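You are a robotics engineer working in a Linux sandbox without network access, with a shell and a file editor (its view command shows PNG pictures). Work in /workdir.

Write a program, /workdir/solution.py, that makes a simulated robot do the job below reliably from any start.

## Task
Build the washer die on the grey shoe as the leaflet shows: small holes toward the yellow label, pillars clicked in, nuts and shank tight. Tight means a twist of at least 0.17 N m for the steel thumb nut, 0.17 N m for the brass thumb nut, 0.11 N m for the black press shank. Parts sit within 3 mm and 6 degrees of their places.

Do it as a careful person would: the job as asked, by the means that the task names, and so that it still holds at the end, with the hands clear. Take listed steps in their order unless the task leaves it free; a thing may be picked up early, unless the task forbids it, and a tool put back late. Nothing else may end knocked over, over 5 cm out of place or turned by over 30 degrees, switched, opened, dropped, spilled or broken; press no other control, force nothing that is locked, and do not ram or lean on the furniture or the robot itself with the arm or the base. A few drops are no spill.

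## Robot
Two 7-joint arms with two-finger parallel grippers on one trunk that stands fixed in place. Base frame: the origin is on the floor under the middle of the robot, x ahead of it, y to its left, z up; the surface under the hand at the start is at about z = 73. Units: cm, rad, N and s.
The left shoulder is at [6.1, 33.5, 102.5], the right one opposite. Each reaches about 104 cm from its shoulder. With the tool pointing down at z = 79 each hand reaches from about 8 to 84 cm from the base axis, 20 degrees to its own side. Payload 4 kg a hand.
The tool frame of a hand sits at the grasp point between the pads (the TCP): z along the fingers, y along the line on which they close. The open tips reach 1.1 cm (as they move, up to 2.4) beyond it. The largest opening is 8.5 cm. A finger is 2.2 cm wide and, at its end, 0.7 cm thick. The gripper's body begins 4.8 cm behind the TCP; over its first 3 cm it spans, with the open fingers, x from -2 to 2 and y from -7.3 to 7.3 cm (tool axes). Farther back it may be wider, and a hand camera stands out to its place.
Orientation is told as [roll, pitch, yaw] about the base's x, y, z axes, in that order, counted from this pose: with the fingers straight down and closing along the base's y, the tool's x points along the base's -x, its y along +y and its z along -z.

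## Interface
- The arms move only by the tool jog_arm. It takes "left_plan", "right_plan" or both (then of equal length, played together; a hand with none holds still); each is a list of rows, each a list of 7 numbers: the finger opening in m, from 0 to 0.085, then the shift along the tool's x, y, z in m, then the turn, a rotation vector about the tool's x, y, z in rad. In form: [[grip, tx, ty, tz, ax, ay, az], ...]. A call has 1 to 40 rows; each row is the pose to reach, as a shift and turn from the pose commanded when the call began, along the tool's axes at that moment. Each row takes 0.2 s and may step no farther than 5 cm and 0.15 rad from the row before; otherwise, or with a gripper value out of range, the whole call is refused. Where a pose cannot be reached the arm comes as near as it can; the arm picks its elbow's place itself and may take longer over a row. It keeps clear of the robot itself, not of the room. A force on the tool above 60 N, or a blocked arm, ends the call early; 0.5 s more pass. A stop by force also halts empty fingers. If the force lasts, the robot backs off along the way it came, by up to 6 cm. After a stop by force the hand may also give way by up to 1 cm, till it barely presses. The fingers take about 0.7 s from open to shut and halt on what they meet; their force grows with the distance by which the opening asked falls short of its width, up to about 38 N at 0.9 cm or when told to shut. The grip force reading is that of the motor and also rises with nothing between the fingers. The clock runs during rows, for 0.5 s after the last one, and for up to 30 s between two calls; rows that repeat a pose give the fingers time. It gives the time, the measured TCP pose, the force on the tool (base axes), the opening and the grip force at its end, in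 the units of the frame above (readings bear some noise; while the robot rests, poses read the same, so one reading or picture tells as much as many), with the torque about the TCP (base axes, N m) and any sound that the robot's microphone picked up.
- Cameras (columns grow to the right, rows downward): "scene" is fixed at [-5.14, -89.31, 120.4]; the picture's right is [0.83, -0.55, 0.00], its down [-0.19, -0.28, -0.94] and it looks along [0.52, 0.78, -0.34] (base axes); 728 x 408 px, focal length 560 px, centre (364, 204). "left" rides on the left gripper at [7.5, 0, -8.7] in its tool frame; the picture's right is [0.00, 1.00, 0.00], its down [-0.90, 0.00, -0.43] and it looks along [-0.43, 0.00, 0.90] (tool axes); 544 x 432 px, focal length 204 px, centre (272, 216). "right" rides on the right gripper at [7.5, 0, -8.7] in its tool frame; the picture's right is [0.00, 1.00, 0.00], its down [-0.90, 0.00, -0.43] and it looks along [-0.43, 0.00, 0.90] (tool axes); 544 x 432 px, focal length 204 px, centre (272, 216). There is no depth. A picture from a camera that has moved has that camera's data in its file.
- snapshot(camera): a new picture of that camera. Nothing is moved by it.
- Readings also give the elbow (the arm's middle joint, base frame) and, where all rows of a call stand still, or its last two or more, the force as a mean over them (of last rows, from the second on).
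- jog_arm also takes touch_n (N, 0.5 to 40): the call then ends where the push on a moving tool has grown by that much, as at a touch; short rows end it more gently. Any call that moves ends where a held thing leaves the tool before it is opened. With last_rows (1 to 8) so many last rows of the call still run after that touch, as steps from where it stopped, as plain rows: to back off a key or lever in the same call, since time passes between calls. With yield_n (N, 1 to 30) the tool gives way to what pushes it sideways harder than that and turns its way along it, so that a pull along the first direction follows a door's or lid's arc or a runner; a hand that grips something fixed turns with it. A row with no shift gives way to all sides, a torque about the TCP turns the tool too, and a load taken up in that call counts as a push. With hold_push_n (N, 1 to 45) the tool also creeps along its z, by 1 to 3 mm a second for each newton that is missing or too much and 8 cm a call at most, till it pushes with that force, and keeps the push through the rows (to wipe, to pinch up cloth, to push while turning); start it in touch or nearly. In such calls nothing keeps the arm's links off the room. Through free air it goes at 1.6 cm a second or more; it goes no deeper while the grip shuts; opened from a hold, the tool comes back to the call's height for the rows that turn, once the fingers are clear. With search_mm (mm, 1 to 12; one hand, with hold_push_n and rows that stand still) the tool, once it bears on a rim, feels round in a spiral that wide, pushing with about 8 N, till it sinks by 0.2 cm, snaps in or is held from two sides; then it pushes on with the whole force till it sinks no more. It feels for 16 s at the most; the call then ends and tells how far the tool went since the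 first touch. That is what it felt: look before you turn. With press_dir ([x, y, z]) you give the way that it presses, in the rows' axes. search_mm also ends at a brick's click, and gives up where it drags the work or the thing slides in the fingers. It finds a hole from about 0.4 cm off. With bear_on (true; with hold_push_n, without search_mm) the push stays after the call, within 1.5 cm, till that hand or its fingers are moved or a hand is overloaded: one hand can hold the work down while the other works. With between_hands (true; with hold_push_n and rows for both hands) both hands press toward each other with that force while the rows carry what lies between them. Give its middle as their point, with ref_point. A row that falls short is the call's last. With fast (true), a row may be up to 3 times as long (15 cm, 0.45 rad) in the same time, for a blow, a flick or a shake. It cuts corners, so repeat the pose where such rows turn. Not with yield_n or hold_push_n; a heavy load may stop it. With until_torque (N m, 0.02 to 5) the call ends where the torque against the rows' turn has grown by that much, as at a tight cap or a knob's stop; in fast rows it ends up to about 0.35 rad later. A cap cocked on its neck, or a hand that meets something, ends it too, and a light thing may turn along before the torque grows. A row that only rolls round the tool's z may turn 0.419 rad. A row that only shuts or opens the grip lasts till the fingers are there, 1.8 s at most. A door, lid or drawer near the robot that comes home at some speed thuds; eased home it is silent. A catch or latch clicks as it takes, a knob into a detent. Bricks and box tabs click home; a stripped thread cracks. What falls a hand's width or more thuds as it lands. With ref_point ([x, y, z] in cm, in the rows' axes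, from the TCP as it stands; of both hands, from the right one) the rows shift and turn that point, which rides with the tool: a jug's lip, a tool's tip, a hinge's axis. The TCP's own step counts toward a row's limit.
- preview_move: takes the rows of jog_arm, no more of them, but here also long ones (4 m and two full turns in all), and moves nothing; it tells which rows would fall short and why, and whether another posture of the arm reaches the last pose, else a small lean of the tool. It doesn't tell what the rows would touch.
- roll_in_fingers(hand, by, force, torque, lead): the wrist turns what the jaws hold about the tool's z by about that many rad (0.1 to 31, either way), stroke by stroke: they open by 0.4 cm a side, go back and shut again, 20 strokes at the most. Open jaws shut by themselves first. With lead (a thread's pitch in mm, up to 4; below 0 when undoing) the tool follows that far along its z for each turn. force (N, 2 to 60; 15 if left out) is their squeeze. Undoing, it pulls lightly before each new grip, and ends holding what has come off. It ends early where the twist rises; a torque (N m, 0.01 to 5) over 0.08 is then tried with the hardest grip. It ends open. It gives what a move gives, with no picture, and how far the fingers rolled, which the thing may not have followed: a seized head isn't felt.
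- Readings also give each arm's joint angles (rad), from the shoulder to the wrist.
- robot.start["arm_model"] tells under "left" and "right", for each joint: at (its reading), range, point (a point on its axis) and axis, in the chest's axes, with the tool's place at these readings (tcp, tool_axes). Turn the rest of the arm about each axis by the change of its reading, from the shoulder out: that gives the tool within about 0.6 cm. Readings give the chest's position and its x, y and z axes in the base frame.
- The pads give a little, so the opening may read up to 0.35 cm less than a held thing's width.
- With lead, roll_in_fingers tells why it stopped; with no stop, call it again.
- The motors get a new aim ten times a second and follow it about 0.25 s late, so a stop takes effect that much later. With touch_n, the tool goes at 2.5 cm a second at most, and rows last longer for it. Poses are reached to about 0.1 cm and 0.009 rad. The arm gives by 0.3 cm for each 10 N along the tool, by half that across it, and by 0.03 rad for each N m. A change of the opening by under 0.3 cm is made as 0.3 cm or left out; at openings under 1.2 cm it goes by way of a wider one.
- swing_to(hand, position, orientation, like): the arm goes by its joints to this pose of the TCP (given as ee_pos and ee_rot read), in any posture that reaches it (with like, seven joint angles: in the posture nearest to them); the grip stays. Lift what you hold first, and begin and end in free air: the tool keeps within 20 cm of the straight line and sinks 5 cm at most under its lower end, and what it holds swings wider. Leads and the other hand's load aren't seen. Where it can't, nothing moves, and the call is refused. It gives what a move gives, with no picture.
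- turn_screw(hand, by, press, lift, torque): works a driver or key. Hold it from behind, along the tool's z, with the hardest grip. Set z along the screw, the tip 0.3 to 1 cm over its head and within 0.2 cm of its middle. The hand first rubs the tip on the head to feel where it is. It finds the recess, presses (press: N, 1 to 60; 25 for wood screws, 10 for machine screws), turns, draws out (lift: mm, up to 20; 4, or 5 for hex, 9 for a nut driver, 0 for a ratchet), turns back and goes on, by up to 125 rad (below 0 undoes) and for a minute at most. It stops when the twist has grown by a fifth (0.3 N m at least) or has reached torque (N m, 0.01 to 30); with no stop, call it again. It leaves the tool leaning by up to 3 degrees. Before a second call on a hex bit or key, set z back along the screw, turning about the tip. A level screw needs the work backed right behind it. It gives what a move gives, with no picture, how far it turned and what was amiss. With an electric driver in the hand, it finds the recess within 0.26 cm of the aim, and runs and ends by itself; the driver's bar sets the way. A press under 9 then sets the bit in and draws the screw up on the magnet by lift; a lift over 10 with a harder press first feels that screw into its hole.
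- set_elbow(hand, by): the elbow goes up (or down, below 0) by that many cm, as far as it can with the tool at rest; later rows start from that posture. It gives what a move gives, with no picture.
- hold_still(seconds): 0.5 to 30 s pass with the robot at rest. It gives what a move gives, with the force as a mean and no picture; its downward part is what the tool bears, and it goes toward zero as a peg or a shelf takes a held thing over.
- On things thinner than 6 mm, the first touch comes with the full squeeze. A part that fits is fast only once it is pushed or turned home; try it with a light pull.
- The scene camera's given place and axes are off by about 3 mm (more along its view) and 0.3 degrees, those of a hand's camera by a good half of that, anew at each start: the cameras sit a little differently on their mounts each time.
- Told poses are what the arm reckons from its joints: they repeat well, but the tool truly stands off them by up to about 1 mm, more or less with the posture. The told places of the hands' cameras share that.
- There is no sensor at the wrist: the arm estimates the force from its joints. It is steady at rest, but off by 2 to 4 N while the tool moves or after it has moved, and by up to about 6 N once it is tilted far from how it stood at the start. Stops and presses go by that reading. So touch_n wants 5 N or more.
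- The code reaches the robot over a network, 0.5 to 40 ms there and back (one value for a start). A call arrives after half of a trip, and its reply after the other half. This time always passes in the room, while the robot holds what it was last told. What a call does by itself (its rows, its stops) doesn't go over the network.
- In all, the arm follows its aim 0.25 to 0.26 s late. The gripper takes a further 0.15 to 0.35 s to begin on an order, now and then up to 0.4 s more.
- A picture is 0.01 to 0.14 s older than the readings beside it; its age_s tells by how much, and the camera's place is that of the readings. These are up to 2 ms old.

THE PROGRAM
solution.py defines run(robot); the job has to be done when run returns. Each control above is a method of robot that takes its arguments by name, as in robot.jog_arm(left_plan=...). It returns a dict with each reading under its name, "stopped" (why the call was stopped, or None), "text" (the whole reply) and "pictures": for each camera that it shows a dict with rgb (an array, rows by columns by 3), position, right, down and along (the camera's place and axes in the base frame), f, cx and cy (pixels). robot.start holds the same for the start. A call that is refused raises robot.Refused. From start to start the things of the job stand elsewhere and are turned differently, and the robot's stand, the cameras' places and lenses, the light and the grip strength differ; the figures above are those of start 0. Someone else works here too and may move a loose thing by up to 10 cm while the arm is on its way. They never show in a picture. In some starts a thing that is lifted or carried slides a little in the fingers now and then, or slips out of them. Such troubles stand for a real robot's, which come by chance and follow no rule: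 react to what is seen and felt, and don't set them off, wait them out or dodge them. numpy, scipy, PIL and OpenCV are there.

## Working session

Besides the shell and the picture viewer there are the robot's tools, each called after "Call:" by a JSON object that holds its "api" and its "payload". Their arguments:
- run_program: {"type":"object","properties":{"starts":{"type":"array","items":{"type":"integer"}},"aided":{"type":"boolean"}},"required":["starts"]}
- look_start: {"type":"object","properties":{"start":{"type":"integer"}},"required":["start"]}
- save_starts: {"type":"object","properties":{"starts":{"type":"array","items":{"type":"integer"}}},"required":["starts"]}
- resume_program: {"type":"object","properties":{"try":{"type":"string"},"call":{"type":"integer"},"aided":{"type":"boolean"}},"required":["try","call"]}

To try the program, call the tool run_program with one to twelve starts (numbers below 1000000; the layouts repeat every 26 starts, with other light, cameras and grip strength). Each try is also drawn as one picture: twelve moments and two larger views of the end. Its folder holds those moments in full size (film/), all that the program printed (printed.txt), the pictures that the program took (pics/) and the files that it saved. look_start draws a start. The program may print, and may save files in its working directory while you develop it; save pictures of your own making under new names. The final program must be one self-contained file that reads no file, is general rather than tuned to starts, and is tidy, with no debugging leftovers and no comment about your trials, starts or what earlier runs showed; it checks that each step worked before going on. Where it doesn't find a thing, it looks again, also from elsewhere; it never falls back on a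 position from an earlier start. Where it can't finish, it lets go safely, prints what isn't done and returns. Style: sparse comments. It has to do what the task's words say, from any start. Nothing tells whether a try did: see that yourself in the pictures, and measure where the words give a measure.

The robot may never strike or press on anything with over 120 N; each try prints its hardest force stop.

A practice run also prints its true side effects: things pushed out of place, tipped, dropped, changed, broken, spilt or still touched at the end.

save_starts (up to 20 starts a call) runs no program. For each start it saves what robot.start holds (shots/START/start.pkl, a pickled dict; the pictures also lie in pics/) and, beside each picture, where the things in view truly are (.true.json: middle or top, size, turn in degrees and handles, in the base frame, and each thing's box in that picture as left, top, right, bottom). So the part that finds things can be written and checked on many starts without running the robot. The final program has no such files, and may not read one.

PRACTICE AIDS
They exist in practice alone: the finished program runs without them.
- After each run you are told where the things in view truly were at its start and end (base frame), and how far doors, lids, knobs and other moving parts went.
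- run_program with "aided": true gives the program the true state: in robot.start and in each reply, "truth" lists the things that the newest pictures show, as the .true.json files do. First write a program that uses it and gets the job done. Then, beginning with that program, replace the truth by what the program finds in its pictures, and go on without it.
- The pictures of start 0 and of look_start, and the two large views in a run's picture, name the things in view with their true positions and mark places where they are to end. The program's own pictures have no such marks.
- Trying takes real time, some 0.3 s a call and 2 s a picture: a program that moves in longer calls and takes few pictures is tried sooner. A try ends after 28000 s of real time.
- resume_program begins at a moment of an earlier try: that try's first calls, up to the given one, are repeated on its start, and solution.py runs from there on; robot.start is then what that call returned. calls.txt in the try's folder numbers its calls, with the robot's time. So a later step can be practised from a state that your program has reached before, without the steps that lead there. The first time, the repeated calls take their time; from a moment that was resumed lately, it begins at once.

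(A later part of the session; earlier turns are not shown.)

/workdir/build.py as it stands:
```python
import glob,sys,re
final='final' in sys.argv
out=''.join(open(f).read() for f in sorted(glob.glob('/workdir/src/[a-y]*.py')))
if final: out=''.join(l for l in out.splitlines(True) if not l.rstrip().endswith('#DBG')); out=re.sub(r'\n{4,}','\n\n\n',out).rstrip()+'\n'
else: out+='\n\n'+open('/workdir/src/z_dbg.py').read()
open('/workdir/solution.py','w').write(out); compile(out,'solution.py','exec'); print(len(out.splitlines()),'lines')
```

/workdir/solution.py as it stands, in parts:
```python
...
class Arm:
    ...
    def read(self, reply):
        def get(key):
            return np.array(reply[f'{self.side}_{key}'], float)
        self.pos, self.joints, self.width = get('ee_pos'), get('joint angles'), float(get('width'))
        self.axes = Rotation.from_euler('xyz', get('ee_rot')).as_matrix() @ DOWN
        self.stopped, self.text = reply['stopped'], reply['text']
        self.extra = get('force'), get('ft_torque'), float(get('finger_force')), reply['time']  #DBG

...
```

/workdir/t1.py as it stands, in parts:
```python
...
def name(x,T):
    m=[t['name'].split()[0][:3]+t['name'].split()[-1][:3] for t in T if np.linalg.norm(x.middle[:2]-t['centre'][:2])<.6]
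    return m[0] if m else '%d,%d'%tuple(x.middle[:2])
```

```bash
cd /workdir && timeout 500 python3 mock.py 1 2>&1 | tail -25; python3 build.py final; awk 'length>120' solution.py | wc -l; grep -nE 'DBG|\blog\(|\bnote\(|trace|forced_drop|checkpoint|open\(|pickle|truth' solution.py; python3 -m pyflakes solution.py 2>&1 | head
```

```text
0s MOVE <die plate [69.67 17.19 73.6 ] tilt 0 yaw -8.8 s 0.00> left seat cost 0.22 slant 0 across 0 low 0.2 play 1.8
0s MOVE <large die ring [ 56.83 -24.5   74.5 ] tilt 0 yaw 0.0 s 0.00> right seat cost 0.67 slant 0 across 0 low 0.55 play 1.8
1s MOVE <small die ring [48.84 13.   73.6 ] tilt 0 yaw -0.0 s 0.00> left seat cost 0.47 slant 0 across 0 low 0.55 play 1.8
1s MOVE <stripper plate [44.3  39.94 73.5 ] tilt 0 yaw -69.6 s 0.00> left seat cost 0.03 slant 0 across 0 low 0.2 play 1.8
2s MOVE <steel thumb nut [71.46 -1.62 73.7 ] tilt 0 yaw -0.0 s 0.00> left <steel thumb nut [46.  26.  73.7] tilt 0 yaw -165.0 s 0.00> cost 1.22 slant 0.25 across 0.5 low 0.45 play 1.8
3s MOVE <steel thumb nut [46.  26.  73.7] tilt 0 yaw -165.0 s 1.00> left seat cost 0.02 slant 0 across 0 low 0.45 play 1.8
3s MOVE <steel thumb nut [ 88.57 -17.2   73.7 ] tilt 0 yaw 0.0 s 0.00> right <steel thumb nut [36.  -0.  73.7] tilt 0 yaw -135.0 s 0.00> cost 2.12 slant 0.5 across 0.5 low 0.45 play 1.8
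3s MOVE <steel thumb nut [36.  -0.  73.7] tilt 0 yaw -135.0 s 1.00> left seat cost 0.22 slant 0 across 0 low 0.45 play 1.8
4s MOVE <guide pillar [ 69.99 -14.97  78.9 ] tilt 0 yaw -1.3 s 0.00> right seat cost 0.28 slant 0 across 0 low 6.5 play 1.8
4s MOVE <guide pillar [69.98 -9.98 78.9 ] tilt 0 yaw -1.0 s 0.00> right seat cost 1.34 slant 0.25 across 0.5 low 6.5 play 1.8
5s MOVE <die spring [55.65 -7.06 75.9 ] tilt 0 yaw -0.0 s 0.00> left seat cost 0.9 slant 0 across 0 low 2.1 play 1.8
5s MOVE <die spring [ 60.83 -36.88  74.22] tilt 90 yaw 80.9 s 0.00> right <die spring [ 36. -12.  75.] tilt 0 yaw -150.0 s 0.00> cost 2.51 slant 0.68 across 0 low 2.1 play 1.8
6s MOVE <die spring [ 36. -12.  75.] tilt 0 yaw -150.0 s 1.00> left seat cost 1.1 slant 0 across 0 low 2.1 play 1.8
8s MOVE <guide bush [67.09  3.61 74.96] tilt 0 yaw 0.0 s 0.00> left seat cost 1.53 slant 0 across 0 low 1.6 play 1.8
9s MOVE <guide bush [ 51.9  -19.35  75.87] tilt 0 yaw -0.0 s 0.00> left seat cost 1.83 slant 0 across 0 low 1.6 play 1.8
9s MOVE <punch plate [70.7  38.41 75.1 ] tilt 0 yaw -92.2 s 0.00> left seat cost 0.02 slant 0 across 0 low 0.2 play 1.8
9s MOVE <large punch [ 46.47 -11.17  75.44] tilt 0 yaw 0.0 s 0.00> left seat cost 0.17 slant 0 across 0 low 3.9 play 1.8
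10s MOVE <small punch [ 77.79 -31.81  75.44] tilt 0 yaw 0.0 s 0.00> right seat cost 3.0 slant 0.5 across 0.5 low 3.9 play 1.8
11s MOVE <spacer plate [35.94 12.14 73.4 ] tilt 0 yaw 11.0 s 0.00> left seat cost 0.95 slant 0 across 0 low 0.16 play 1.8
11s MOVE <top plate [58.72 36.79 73.6 ] tilt 0 yaw -70.3 s 0.00> left seat cost 0.02 slant 0 across 0 low 0.2 play 1.8
12s MOVE <brass thumb nut [46.54 -3.63 73.7 ] tilt 0 yaw 0.0 s 0.00> left seat cost 0.02 slant 0 across 0 low 0.5 play 1.8
12s MOVE <brass thumb nut [ 41.67 -30.62  73.7 ] tilt 0 yaw -0.0 s 0.00> right seat cost 0.71 slant 0 across 0 low 0.5 play 1.8
12s MOVE <press shank [ 47.3  -33.18  74.2 ] tilt 90 yaw -164.4 s 0.00> right <press shank [ 40.   -20.    75.53] tilt 0 yaw -30.0 s 0.00> cost 4.44 slant -0.85 across 0.7 low 3.0 play 1.8
13s MOVE <press shank [ 40.   -20.    75.53] tilt 0 yaw -30.0 s 1.00> right seat cost 0.15 slant 0 across 0 low 3.0 play 1.8
calls 527
2426 lines
0
749:    seen = [np.log((sample(v.image, v.project(points[v.shows(points)])) + 4) / v.grey) for v in views]
python3.13: No module named pyflakes
```

```bash
cd /workdir && cat > unused.py <<'E'
import ast,re,collections
s=open('solution.py').read(); t=ast.parse(s)
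words=collections.Counter(re.findall(r'[A-Za-z_]\w*',s))
for n in ast.walk(t):
    if isinstance(n,(ast.FunctionDef,ast.ClassDef)) and words[n.name]<2 and not n.name.startswith('__'): print('def',n.name)
    if isinstance(n,ast.FunctionDef):
        st={x.id for x in ast.walk(n) if isinstance(x,ast.Name) and isinstance(x.ctx,ast.Store)}|{a.arg for a in n.args.args}
        ld={x.id for x in ast.walk(n) if isinstance(x,ast.Name) and isinstance(x.ctx,ast.Load)}
        u=st-ld-{'_','self'}
        if u: print('local',n.name,u)
    if isinstance(n,ast.Attribute) and isinstance(n.ctx,ast.Store) and words[n.attr]<2: print('attr',n.attr)
    if isinstance(n,(ast.Import,ast.ImportFrom)):
        for a in n.names:
            if words[(a.asname or a.name)]<2: print('import',a.name)
for n in t.body:
    if isinstance(n,ast.Assign):
        for x in ast.walk(n):
            if isinstance(x,ast.Name) and isinstance(x.ctx,ast.Store) and words[x.id]<2: print('glob',x.id)
E
python3 unused.py; sed -n 1,660p solution.py | cut -c1-125 | head -c 29000
```

```text
local calibrate {'mount'}
def run
"""Builds the washer die on the grey shoe.

Things are found by fitting the edges of solid models to hand-camera pictures.
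Units are cm, rad and N, in the base frame unless a name says otherwise.
"""
import collections
import contextlib
import copy
import dataclasses
import functools
import itertools
import re

import cv2
import numpy as np
from scipy import ndimage
from scipy.spatial.transform import Rotation

cv2.setNumThreads(1)

PI = np.pi
UP = np.array([0.0, 0.0, 1.0])
TABLE = 73.0


def vec(*v):
    return np.array(v, float)


def unit(v):
    return v / (np.linalg.norm(v, axis=-1, keepdims=True) + 1e-12)


def wrap(a):
    return (a + PI) % (2 * PI) - PI


def turn(v):
    return Rotation.from_rotvec(v).as_matrix()


def rot_z(a):
    c, s = np.cos(a), np.sin(a)
    return np.array([[c, -s, 0], [s, c, 0], [0, 0, 1.0]])


def rot_x(a):
    c, s = np.cos(a), np.sin(a)
    return np.array([[1.0, 0, 0], [0, c, -s], [0, s, c]])


def rot_y(a):
    c, s = np.cos(a), np.sin(a)
    return np.array([[c, 0, s], [0, 1.0, 0], [-s, 0, c]])


# ---------------------------------------------------------------- solid models

class Solid:
    """Boxes (x0, x1, y0, y1, z0, z1) and upright rods less bores (x, y, r, z0, z1)."""

    def __init__(self, boxes=(), rods=(), bores=(), pitch=0.25, outline=False, coiled=False):
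        self.boxes = np.array(boxes, float).reshape(-1, 6)
        self.rods = np.array(rods, float).reshape(-1, 5)
        self.bores = np.array(bores, float).reshape(-1, 5)
        self.pitch, self.outline, self.coiled = pitch, outline, coiled
        points, tangents = [], []
        for x, y, r, z0, z1 in np.vstack([self.rods, self.bores]):
            a = np.linspace(0, 2 * PI, max(12, int(2 * PI * round(r, 1) / pitch)), endpoint=False)
            chamfer = z1 - z0 < 0.25
            for z in (z1 if z0 else z0,) if chamfer else (z0, z1):
                points.append(np.c_[x + r * np.cos(a), y + r * np.sin(a), z + 0 * a])
                tangents.append(np.c_[-np.sin(a), np.cos(a), 0 * a])
        for box in self.boxes.reshape(-1, 3, 2):
            for k in range(3):
                n = max(1, int(round(box[k, 1] - box[k, 0]) / (2 * pitch)))
                for u, v in itertools.product(box[k - 1], box[k - 2]):
                    p = np.zeros((n, 3))
                    p[:, k] = box[k, 0] + (np.arange(n) + 0.5) / n * (box[k, 1] - box[k, 0])
                    p[:, k - 1], p[:, k - 2] = u, v
                    points.append(p)
                    tangents.append(np.tile(np.eye(3)[k], (n, 1)))
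        self.points, self.tangents = np.vstack(points), np.vstack(tangents)
        self.middle = (self.points.min(0) + self.points.max(0)) / 2
        self.radius = np.linalg.norm(self.points - self.middle, axis=1).max()
        inner = np.random.default_rng(0).uniform(self.points.min(0), self.points.max(0), (600, 3))
        self.core = inner[np.argsort(self.distance(inner) > -0.1, kind='stable')[:60]]
        self.lumps = [np.array(list(itertools.product(box[:2], box[2:4], (z, min(z + 2.3, box[5])))))
                      for box in self.boxes for z in np.arange(box[4], box[5], 2.3)]
        ring = np.array([rot_z(a)[0] for a in np.arange(16) * PI / 8])
        self.lumps += [np.vstack([(x, y, z) + r * ring for z in (z0, z1)]) for x, y, r, z0, z1 in self.rods]

    def distance(self, p, hollow=True):
        """Signed distance of points from the surface."""
        def combine(*parts):
            outside = np.sqrt(sum(np.maximum(q, 0) ** 2 for q in parts))
            return outside + np.minimum(np.maximum.reduce(parts), 0)

        def rod(cx, cy, r, z0, z1):
            return combine(np.hypot(x - cx, y - cy) - r, np.maximum(z0 - z, z - z1))

        x, y, z = p[..., 0], p[..., 1], p[..., 2]
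        d = np.full(x.shape, 1e3)
        for x0, x1, y0, y1, z0, z1 in self.boxes:
            d = np.minimum(d, combine(np.maximum(x0 - x, x - x1), np.maximum(y0 - y, y - y1),
                                      np.maximum(z0 - z, z - z1)))
        for r in self.rods:
            d = np.minimum(d, rod(*r))
        if hollow:
            for cx, cy, r, z0, z1 in self.bores:
                d = np.maximum(d, -rod(cx, cy, r, z0 - 0.1, z1 + 0.1))
        return d

    def all_edges(self, eye):
        points, tangents = [self.points], [self.tangents]
        for x, y, r, z0, z1 in self.rods:
            d = np.hypot(eye[0] - x, eye[1] - y)
            a, b = np.arctan2(eye[1] - y, eye[0] - x), np.arccos(min(1.0, r / max(d, 1e-6)))
            slant = d / np.hypot(d, eye[2] - z1)
            n = int(round(z1 - z0, 1) * round(slant, 1) / self.pitch)
            z = z0 + (np.arange(n) + 0.5) / max(n, 1) * (z1 - z0)
            for t in (a - b, a + b):
                points.append(np.c_[x + r * np.cos(t) + 0 * z, y + r * np.sin(t) + 0 * z, z])
                tangents.append(np.tile(UP, (n, 1)))
        return np.vstack(points), np.vstack(tangents)

    def hides(self, p, eye):
        steps = vec(0.12, 0.25, 0.45, 0.7, 1.0, 1.4, 1.9, 2.5, 3.2, 4.2)
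        way = unit(eye - p)
        if self.distance(p).min() < 1:
            return self.distance(p[:, None] + way[:, None] * steps[:, None]).min(1) < -0.02
        for _ in range(12):
            gap = np.maximum(self.distance(p), 0)
            p = p + way * np.minimum(gap, 20)[:, None]
        return gap < 0.1

    def edges(self, eye):
        """Points and tangents of the edges that are seen from a place in the model's frame."""
        p, t = self.all_edges(eye)
        if self.outline:
            way = unit(eye - p)
            line = p[:, None] + way[:, None] * vec(-2, -1, -0.4, 0.4, 1, 2)[:, None]
            aside = 0.05 * unit(np.cross(way, t))[:, None]
            seen = np.maximum(*(self.distance(line + s * aside, False).min(1) for s in (1, -1))) > 0.01
        else:
            seen = ~self.hides(p, eye)
        return p[seen], t[seen]


# ---------------------------------------------------------------- pictures

EDGE_FLOOR = 2.8


def edge_directions(image, floor):
    """Per pixel the doubled angle of the colour gradient, as a vector that saturates at length 1."""
    gx, gy = (cv2.Sobel(image, cv2.CV_32F, *d, scale=0.125) for d in ((1, 0), (0, 1)))
    channels = gx.size // (gx.shape[0] * gx.shape[1])
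    mean = np.full((1, channels), 1 / channels, np.float32)
    xx, yy, xy = (cv2.transform(g, mean) for g in (gx * gx, gy * gy, gx * gy))
    total = xx + yy + np.float32(floor ** 2)
    return cv2.merge([(xx - yy) / total, 2 * xy / total])


class View:
    """A picture with its camera; mount holds the camera's corrections (shift, turn)."""

    def __init__(self, picture, mount, blind=None):
        self.image = cv2.GaussianBlur(np.asarray(picture['rgb'], np.uint8), (0, 0), 0.6)
        self.told_eye = np.array(picture['position'], float)
        axes = np.array([picture[k] for k in ('right', 'down', 'along')], float).T
        self.told_axes = Rotation.from_matrix(axes).as_matrix()
        self.f = picture['f']
        self.centre = vec(picture['cx'], picture['cy']) - 0.5
        self.mount = mount
        self.usable = np.zeros(self.image.shape[:2], np.uint8)
        self.usable[3:-3, 3:-3] = 1
        if blind is not None:
            self.usable[blind] = 0
        pixels = self.image[4:240:8, 4::8].reshape(-1, 3) + 4.0
        colourful = pixels.max(1) / pixels.min(1)
        self.grey = np.median(pixels[colourful <= np.percentile(colourful, 70)], axis=0)
        self.known = np.zeros_like(self.usable)
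        self.layers, self.fields = {False: self.image}, {}
        self.update()

    def layer(self, coiled):
        """The picture; for coils, its yellowness with the gaps closed."""
        if coiled not in self.layers:
            g, b = (self.image[..., k] / np.float32(self.grey[k]) for k in (1, 2))
            yellow = cv2.morphologyEx(200 * (g - b) / (g + b + 0.6), cv2.MORPH_CLOSE,
                                      cv2.getStructuringElement(cv2.MORPH_ELLIPSE, (7, 7)))
            self.layers[coiled] = np.clip(cv2.GaussianBlur(yellow, (0, 0), 1) + 75, 0, 255).astype(np.uint8)[..., None]
        return self.layers[coiled]

    def directions(self, uv, coiled):
        if coiled not in self.fields:
            self.fields[coiled] = (127 * edge_directions(self.layer(coiled), EDGE_FLOOR) + 128.5).astype(np.uint8)
        return (sample(self.fields[coiled], uv) - 128) / 127

    def update(self):
        self.eye = self.told_eye + self.told_axes @ self.mount[:3]
        self.axes = self.told_axes @ turn(self.mount[3:])

    def project(self, p):
        c = (p - self.eye) @ self.axes
        return self.centre + self.f * c[..., :2] / np.maximum(c[..., 2:], 0.5)

    def shows(self, p):
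        return sample(self.usable, self.project(p), cv2.INTER_NEAREST) > 0

    def edge_offsets(self, p, t, reach, coiled=False):
        """Looks across model edges: image normals, offsets to the picture's edges, strengths."""
        uv = self.project(p)
        along = unit(self.project(p + 0.02 * t) - uv)
        normal = np.c_[-along[:, 1], along[:, 0]]
        s = np.arange(-reach - 1, reach + 1.01, 0.5)
        line = uv[:, None] + normal[:, None] * s[:, None]
        image = self.layer(coiled)
        colours = sum(sample(image, line + k * along[:, None]) for k in (-1.0, 0.0, 1.0)) / 3
        slope = np.sqrt(((colours[:, 2:] - colours[:, :-2]) ** 2).mean(-1))
        s, mid = s[2:-2], slope[:, 1:-1]
        peak = (mid >= slope[:, :-2]) & (mid > slope[:, 2:])
        worth = peak * mid / (mid + 12) * np.exp(-0.5 * (s / (0.7 * reach)) ** 2)
        k = worth.argmax(1)
        rows = np.arange(len(p))
        a, b, c = slope[rows, k], slope[rows, k + 1], slope[rows, k + 2]
        offset = s[k] + 0.25 * np.clip((a - c) / (a - 2 * b + c - 1e-6), -1, 1)
        return normal, offset, peak[rows, k] * b * b / (b * b + 25)


def sample(image, uv, mode=cv2.INTER_LINEAR):
    flat = np.ascontiguousarray(uv, np.float32).reshape(-1, 2)
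    n = len(flat)
    padded = np.zeros((n // 1024 + 1, 1024, 2), np.float32)
    padded.reshape(-1, 2)[:n] = flat
    out = cv2.remap(image, padded, None, mode).astype(np.float32)
    return out.reshape((-1,) + image.shape[2:])[:n].reshape(uv.shape[:-1] + image.shape[2:])


# ---------------------------------------------------------------- arms

DOWN = np.diag([-1.0, 1.0, -1.0])
CAMERA = vec(7.5, 0, -8.7)
OPEN = 8.5


def tool_axes(yaw, lean=0.0):
    """Fingers down, leaning toward the heading yaw by lean; the camera trails the heading."""
    return rot_z(yaw) @ rot_y(-lean) @ DOWN


def tip_length(width):
    return float(np.interp(width, [0, 1.2, 2.4, 4, 5.4, 7, 8.5], [2.4, 2.43, 2.38, 2.25, 2.01, 1.62, 1.08]))


class Kinematics:
    def __init__(self, start, side):
        model = start['arm_model'][side]
        chest, axes = np.array(start['chest position'], float), np.array(start['chest axes'], float).T
        self.at, self.range = np.array(model['at']), np.array(model['range'])
        self.points = np.array(model['point']) @ axes.T + chest
        self.axes = unit(np.array(model['axis']) @ axes.T)
        self.tcp = axes @ np.array(model['tcp']) + chest
        self.tool = Rotation.from_matrix(axes @ np.array(model['tool_axes']).T).as_matrix()
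        self.sign = 1 if side == 'left' else -1
        tcp, self.upright_tool, points, axes = self.forward(np.zeros(7))
        self.senses = np.sign(axes.sum(1))
        self.shoulder = vec(*points[0, :2], points[1, 2])
        self.upper, self.fore, self.wrist = np.diff([*points[[1, 3, 5], 2], tcp[2]])

    def forward(self, q):
        R, t, points, axes = np.eye(3), np.zeros(3), [], []
        for r, p, a in zip(turn(self.axes * (q - self.at)[:, None]), self.points, self.axes):
            points.append(R @ p + t)
            axes.append(R @ a)
            t, R = t + R @ (p - r @ p), R @ r
        return R @ self.tcp + t, R @ self.tool, np.array(points), np.array(axes)

    def polish(self, q, p, R):
        for _ in range(4):
            tcp, tool, points, axes = self.forward(q)
            J = np.vstack([np.cross(axes, tcp - points).T / 30, axes.T])
            error = np.r_[(p - tcp) / 30, Rotation.from_matrix(R @ tool.T).as_rotvec()]
            q = q + J.T @ np.linalg.solve(J @ J.T + 1e-4 * np.eye(6), error)
        return q

    def within(self, q):
        return bool(np.all((q > self.range[:, 0] + 0.05) & (q < self.range[:, 1] - 0.05)))

    def reaches(self, p, R, stretch=0.0):
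        """Whether the wrist is within the arm's span, and clear of the other arm's shoulder."""
        x, y, z = p - self.wrist * R[:, 2] - self.shoulder
        clear = np.hypot(x, y + 2 * self.shoulder[1]) > 15
        return clear and 30 - stretch < np.sqrt(x * x + y * y + z * z) < 71.3 + stretch

    def posture(self, p, R, near=None, stretch=0.0):
        """The most comfortable joint angles for a pose and their cost; None if out of reach."""
        line = p - self.wrist * R[:, 2] - self.shoulder
        d = np.linalg.norm(line)
        if not self.reaches(p, R, stretch):
            return None, np.inf
        line = line / d
        foot = (self.upper ** 2 - self.fore ** 2 + d * d) / (2 * d)
        up = unit(UP - line * line[2])
        out = np.cross(up, line) * self.sign
        best = None, np.inf
        for swivel in (0.4, 0.1, 0.7, 1.0, -0.2, 1.3):
            elbow = foot * line + np.sqrt(self.upper ** 2 - foot ** 2) * (np.cos(swivel) * up + np.sin(swivel) * out)
            angles, frame = [], np.eye(3)
            for link in (elbow, d * line - elbow, R[:, 2]):
                x, y, z = unit(link) @ frame
                angles += [np.arctan2(y, x), np.arccos(np.clip(z, -1, 1))]
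                frame = frame @ rot_z(angles[-2]) @ rot_y(angles[-1])
            rest = frame.T @ R @ self.upright_tool.T
            angles = np.array(angles + [np.arctan2(rest[1, 0], rest[0, 0])])
            for flip in (0, 1):
                q = wrap((angles + flip * vec(0, 0, 0, 0, PI, -2 * angles[5], PI)) * self.senses)
                room = np.minimum(q - self.range[:, 0], self.range[:, 1] - q)
                if room.min() < 0.12 or abs(q[5]) < 0.25 or q[1] < 0.12 or elbow[2] < -5:
                    continue
                cost = (swivel - 0.4) ** 2 + (np.maximum(0.5 - room, 0) ** 2).sum() * 6
                cost += max(0, d - 68) * 0.15 + max(0, abs(q[4]) - 1.6) + max(0, 0.5 - abs(q[5]))
                if near is not None:
                    cost += 0.05 * np.abs(q - near).sum()
                if cost < best[1]:
                    best = q, cost
            if best[1] < 0.05:
                break
        return best


class Trouble(Exception):
    """A step went wrong in a way that a new attempt may mend."""


class Lost(Trouble):
    """A part is not where it was thought to be; falling is its pose as it began to fall."""

    def __init__(self, why, kind, near, falling=None):
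        super().__init__(f'the {kind.name} {why}')
        self.kind, self.near, self.falling = kind, near, falling


class Stuck(Exception):
    """The job cannot go on."""


class Arm:
    """One arm. aim and aim_axes follow the commanded pose, pos and axes the measured one."""

    GIVE = 0.085  # cm for each N

    def __init__(self, robot, side):
        self.robot, self.side = robot, side
        self.kin = Kinematics(robot.start, side)
        self.mount = np.zeros(6)
        self.grip, self.load, self.clicks = OPEN, None, 0
        self.read(robot.start)
        self.aim, self.aim_axes = self.pos.copy(), self.axes.copy()

    def read(self, reply):
        def get(key):
            return np.array(reply[f'{self.side}_{key}'], float)
        self.pos, self.joints, self.width = get('ee_pos'), get('joint angles'), float(get('width'))
        self.axes = Rotation.from_euler('xyz', get('ee_rot')).as_matrix() @ DOWN
        self.stopped, self.text = reply['stopped'], reply['text']

    def call(self, name, p, R, **args):
        """Makes a call that is meant to end at a pose."""
        before = self.pos
        try:
            self.read(getattr(self.robot, name)(**args))
        except self.robot.Refused as refusal:
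            raise Trouble(f'the {self.side} arm cannot go there: {refusal}') from None
        self.clicks += 'snap' in self.text or 'click' in self.text
        way = unit(p - self.aim)
        self.aim, self.aim_axes = p, R
        if self.stopped:
            self.aim = p + way * ((self.pos - p) @ way)
            self.catch_up(0.4)
        if self.load and self.width < self.load.width - 0.6:
            part, self.load = self.load.part(self.pos, self.axes), None
            raise Lost('slipped out', part.kind, (before + self.pos) / 2, part)

    def catch_up(self, slack=0.2):
        """In free air the measured pose tells where the commanded one is."""
        self.aim = np.where(np.abs(self.pos - self.aim) > slack, self.pos, self.aim)
        if np.abs(self.axes - self.aim_axes).max() > 0.03:
            self.aim_axes = self.axes

    def follow(self, poses, **options):
        """Runs one row for each pose; True if nothing stopped it."""
        rows = [[self.grip / 100, *((p - self.aim) @ self.aim_axes / 100).tolist(),
                 *Rotation.from_matrix(self.aim_axes.T @ R).as_rotvec().tolist()] for p, R in poses]
        self.call('jog_arm', *poses[-1], **{self.side + '_plan': rows}, **options)
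        return not self.stopped

    def move(self, p=None, R=None, grip=None, step=2.0, rest=0, **options):
        p = self.aim if p is None else np.array(p, float)
        R = self.aim_axes if R is None else R
        self.grip = self.grip if grip is None else float(np.clip(grip, 0, OPEN))
        shift, spin = p - self.aim, Rotation.from_matrix(R @ self.aim_axes.T).as_rotvec()
        n = int(min(40 - rest, np.ceil(max(np.linalg.norm(shift) / step, np.linalg.norm(spin) / 0.1, 0.1))))
        shares = [k / n for k in range(1, n + 1)] + [1] * rest
        return self.follow([(self.aim + s * shift, turn(s * spin) @ self.aim_axes) for s in shares], **options)

    def lift(self, by, step=2.0):
        self.move(vec(*self.aim[:2], self.pos[2] + by), step=step)
        self.catch_up()

    def lower(self, z, step=0.25, force=6):
        """Goes down to a height; False if it meets something, felt twice at the same place."""
        last = None
        for _ in range(5):
            if self.move(vec(*self.aim[:2], z), step=step, touch_n=force) or self.pos[2] < z + 0.08:
                return True
            if last is not None and self.pos[2] > last - 0.15:
                break
            last = self.pos[2]
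        return False

    def ease(self):
        """Stops pushing on whatever holds the tool off its aim."""
        off = self.pos - self.aim
        if np.abs(off).max() > 0.13:
            self.move(self.pos - np.clip(off, -0.06, 0.06), step=0.3)

    def fingers(self, width):
        self.move(grip=width, rest=1)

    def swing(self, p, R, q, splits=2):
        """Goes by the joints; a long or refused way is taken in halves."""
        if not splits or np.abs(q - self.joints).max() < 2.6:
            try:
                rpy = Rotation.from_matrix(R @ DOWN).as_euler('xyz')
                self.call('swing_to', p, R, hand=self.side, position=p.tolist(), orientation=rpy.tolist(),
                          like=q.tolist())
            except Trouble as trouble:
                if not splits or isinstance(trouble, Lost):
                    raise
            else:
                self.catch_up(0.3)
                if np.linalg.norm(self.pos - p) > 1.0:
                    raise Trouble(f'the {self.side} arm was stopped on its way')
                return
        half = (self.joints + q) / 2
        self.swing(*self.kin.forward(half)[:2], half, splits - 1)
        self.swing(p, R, q, splits - 1)

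    def legs(self, p0, q0, p1, R1, q1, depth=3):
        """Splits a swing into as many legs as keep the tool near the straight line."""
        tcp, tool = self.kin.forward((q0 + q1) / 2)[:2]
        middle = (p0 + p1) / 2
        off = tcp - middle
        if depth == 0 or (-0.8 < off[2] < 3 and np.linalg.norm(off) < 6):
            return [(p1, R1, q1)]
        q = self.kin.polish((q0 + q1) / 2, middle, tool)
        if np.linalg.norm(self.kin.forward(q)[0] - middle) > 0.3 or not self.kin.within(q):
            return [(p1, R1, q1)]
        return self.legs(p0, q0, middle, tool, q, depth - 1) + self.legs(middle, q, p1, R1, q1, depth - 1)

    def press(self, force, shift=0.0):
        """Presses down with a force, and keeps it up over a level shift."""
        self.move(self.aim + shift, step=0.3, rest=7, hold_push_n=force, press_dir=(-UP @ self.aim_axes).tolist())
        self.aim = vec(*self.aim[:2], self.pos[2] - self.GIVE * force)

    def roll(self, by, **options):
        """Turns what is between the fingers; gives how far they rolled."""
        self.call('roll_in_fingers', self.aim, self.aim_axes, hand=self.side, by=by, **options)
        self.grip, self.aim, self.aim_axes = self.width, self.pos, self.axes
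        told = re.search(r'fingers rolled: (-?[\d.]+)', self.text)
        return abs(float(told.group(1))) if told else 0.0

    def look(self):
        picture = self.robot.snapshot(camera=self.side)['pictures'][self.side]
        rows, columns = np.indices(np.shape(picture['rgb'])[:2])
        fingers = (rows > 240) & (np.abs(columns - picture['cx']) > 8 * self.width - 1)
        return View(picture, self.mount, fingers | (rows > 345))


# ---------------------------------------------------------------- the things

class Kind:
    """hold: height over the foot at which the finger tips take it; slant: how far the hand may lean in fitting it."""

    def __init__(self, name, solid, colour, count=1, hold=0.2, slant=0.0, two_ended=False):
        self.name, self.solid, self.colour, self.count = name, solid, colour, count
        self.hold, self.slant, self.two_ended = hold, slant, two_ended
        self.round = len(solid.boxes) == 0
        self.side_solid = Solid(rods=solid.rods, pitch=0.2, outline=True) if self.round else solid
        self.height = solid.rods[:, 4].max() if self.round else solid.boxes[0, 5]
        self.squat = bool(self.round and self.height < 2)
        self.lying = min(map(rot_y, PI / 2 + np.arange(-15, 16) / 100),
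                         key=lambda R: ((solid.middle - solid.points) @ R[2]).max())


def turned(*steps, bore=0):
    """A turned part from (radius, top) steps."""
    tops = [0] + [top for _, top in steps]
    rods = [(0, 0, r, z0, z1) for (r, z1), z0 in zip(steps, tops)]
    return Solid(rods=rods, bores=[(0, 0, bore, 0, tops[-1])] if bore else (), pitch=0.2)


def plate(length, thick, holes, rods=()):
    box = -length / 2, length / 2, -PLATE_WIDTH / 2, PLATE_WIDTH / 2, 0, thick
    return Solid([box], rods, [(*h, 0, thick) for h in holes])


def pair(x, *rest):
    return [(x, 0, *rest), (-x, 0, *rest)]


# Ranges of lightness, yellowness and redness.
COLOURS = {'grey': ((-0.65, 2), (-0.25, 0.22), (-0.08, 0.1)), 'black': ((-4, -0.45), (-0.25, 0.25), (-0.08, 0.1)),
           'brass': ((-2, 2), (0.35, 2), (-0.12, 0.12)), 'yellow': ((-2, 2), (0.6, 2), (-0.5, -0.1)),
           'gold': ((-2, 2), (0.35, 2), (-0.2, 0.15)),
           'red': ((-2, 2), (0, 2), (0.4, 2)), 'green': ((-2, 2), (-0.25, 0.4), (-1, -0.25)),
           'blue': ((-2, 2), (-2, -0.35), (-0.4, 0.1)), 'any': ((-9, 9),) * 3}
PLATE_WIDTH, STUD_X, PILLAR_X, LARGE_Y, SMALL_Y = 5.4, 4.0, 8.0, 0.9, -1.4
RACK_Y, RACK_FLOOR, RACK_TOP = 8.82, 0.9, 2.7

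SHOE = Kind('shoe', Solid([(-10.5, 10.5, -4.5, 4.5, 0, 2.2), (10.5, 12.85, -1.15, 1.15, 0, 0.5),
                           (-12.85, -10.5, -1.15, 1.15, 0, 0.5)],
                          pair(STUD_X, 0.39, 2.2, 5.2) + pair(11.7, 0.45, 0.5, 1.0),
                          pair(PILLAR_X, 0.85, 0.6, 2.2)), 'grey')
BOARD = Kind('board', Solid([(-13.5, 13.5, -11, 11, 0, 0.9), (-12.15, 12.15, 7.06, 10.58, 0.9, RACK_TOP)],
                            [(x, 2.55, 0.73, 0.9, RACK_TOP) for x in (-10, -4)],
                            [(x, RACK_Y, r, 0.9, RACK_TOP) for x, r in
                             ((-10.5, 0.85), (-5.5, 0.85), (-0.5, 0.62), (4.5, 0.93), (10, 0.62))], 0.35), 'any')
LEAFLET = Kind('leaflet', Solid([(0, 0.15, -21.1, 21.1, 0, 29.7)], pitch=0.5), 'any')
LEAFLET_LEAN = 0.48
LEAFLET.solid.lumps.append(np.array(list(itertools.product((13, 19.5), (-21.1, 21.1), (0, 24)))) @ rot_y(LEAFLET_LEAN))
DIE = Kind('die plate', plate(10.4, 1.2, pair(STUD_X, 0.44) + [(0, LARGE_Y, 1.28), (0, SMALL_Y, 0.85)]), 'grey')
STRIPPER = Kind('stripper plate',
                plate(10.4, 1.0, pair(STUD_X, 0.44) + [(0, LARGE_Y, 0.98), (0, SMALL_Y, 0.49)]), 'blue')
SPACER = Kind('spacer plate',
              plate(10.4, 0.8, pair(STUD_X, 0.44) + [(0, LARGE_Y, 1.3), (0, -1.46, 0.85)]), 'green', hold=0.16)
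HOLDER = Kind('punch plate', plate(20, 1.2, pair(PILLAR_X, 1.19) + [(0, LARGE_Y, 0.93), (0, SMALL_Y, 0.63)],
                                   pair(STUD_X, 0.39, 1.2, 4.2)), 'grey')
TOP = Kind('top plate', plate(20, 1.2, pair(PILLAR_X, 1.19) + pair(STUD_X, 0.44) + [(0, 0, 0.62)]), 'red')
LARGE_RING = Kind('large die ring', turned((1.25, 1.2), bore=0.89), 'black', 1, 0.55, two_ended=True)
SMALL_RING = Kind('small die ring', turned((0.8, 1.2), bore=0.4), 'black', 1, 0.55, two_ended=True)
STEEL_NUT = Kind('steel thumb nut', turned((1.2, 1.4), bore=0.44), 'grey', 2, 0.45, two_ended=True)
BRASS_NUT = Kind('brass thumb nut', turned((1.2, 1.4), bore=0.44), 'gold', 2, 0.5, two_ended=True)
PILLAR = Kind('guide pillar', turned((0.6, 0.2), (0.8, 9.8), (0.6, 10)), 'any', 2, 6.5, 0.8, True)
SPRING = Kind('die spring', turned((1.27, 4.0), bore=0.92), 'yellow', 2, 2.1, 0.55, True)
SPRING.side_solid = Solid(rods=[(0, 0, 1.22, 0.1, 3.9)], pitch=0.2, outline=True, coiled=True)
BUSH = Kind('guide bush', turned((1.48, 0.6), (1.14, 3.93), bore=0.85), 'brass', 2, 1.6, 0.55)
LARGE_PUNCH = Kind('large punch', turned((0.9, 4.1), (1.2, 4.87)), 'grey', 1, 3.9, 0.3)
SMALL_PUNCH = Kind('small punch', turned((0.4, 2.0), (0.6, 4.1), (0.75, 4.87)), 'grey', 1, 3.9, 0.8)
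SHANK = Kind('press shank', turned((0.52, 0.92), (1.2, 5.05)), 'black', 1, 3.0)

PLATES = (DIE, STRIPPER, SPACER, HOLDER, TOP)
RINGS = (LARGE_RING, SMALL_RING)
PUNCHES = (LARGE_PUNCH, SMALL_PUNCH)
POLISHED = (PILLAR, BUSH, *PUNCHES)
ROUNDS = (*RINGS, STEEL_NUT, BRASS_NUT, SPRING, BUSH, *PUNCHES, SHANK, PILLAR)


class Thing:
    """A kind at a pose: R holds its axes as columns, t is the middle of its foot."""

    def __init__(self, kind, R, t):
        self.kind, self.R, self.t = kind, np.array(R), np.array(t, float)
        self.solid = kind.solid if abs(R[2, 2]) > 0.7 else kind.side_solid
        self.score, self.fitted = 0.0, False
        self.placed = False  # set down on a free spot
        self.guided = False  # supposed to be on its way into a seat

    def world(self, p):
        return p @ self.R.T + self.t

    def local(self, p):
        return (p - self.t) @ self.R

    def distance(self, p, hollow=True):
        return self.solid.distance(self.local(p), hollow)

    def copy(self, kind=None):
        return Thing(kind or self.kind, self.R, self.t)

    def moved(self, shift):
        return Thing(self.kind, self.R, self.t + shift)

    def spun(self, angle):
        return Thing(self.kind, self.R @ rot_z(angle), self.t)

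    def reversed(self):
        return Thing(self.kind, self.R @ rot_y(PI), self.world(UP * self.kind.height))

    def tilted(self, spin):
        R = turn(spin) @ self.R
        return Thing(self.kind, R, self.middle - R @ self.solid.middle)

    def righted(self, share):
        """The thing with that share of its tilt taken away."""
        return self.tilted(unit(np.cross(self.R[:, 2], UP)) * self.tilt * share)

    def leaning(self, tilt):
        """A plate swung to this tilt about its upper long edge."""
        side = np.sign(self.R[2, 1])
        edge = vec(0, side * PLATE_WIDTH / 2, self.kind.height / 2)
        R = self.R @ rot_x(side * (tilt - self.tilt))
        return Thing(self.kind, R, self.world(edge) - R @ edge)

    def carried(self, before, after):
        """The thing as it goes along when another one moves from before to after."""
        return Thing(self.kind, after.R @ before.R.T @ self.R, after.world(before.local(self.t)))

    @property
    def points(self):
        return self.world(self.solid.points)

    @property
    def middle(self):
        return self.world(self.solid.middle)

    @property
    def yaw(self):
        return np.arctan2(self.R[1, 0], self.R[0, 0])

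    @property
    def tilt(self):
        return np.arccos(np.clip(self.R[2, 2], -1, 1))

    @property
    def level(self):
        return abs(self.R[2, 2]) > 0.998

    @property
    def on_edge(self):
        return not self.kind.round and abs(self.R[2, 1]) > 0.6


# ---------------------------------------------------------------- fitting

def nearest_views(views, p, count):
    seeing = [v for v in views if v.shows(p[None]
```

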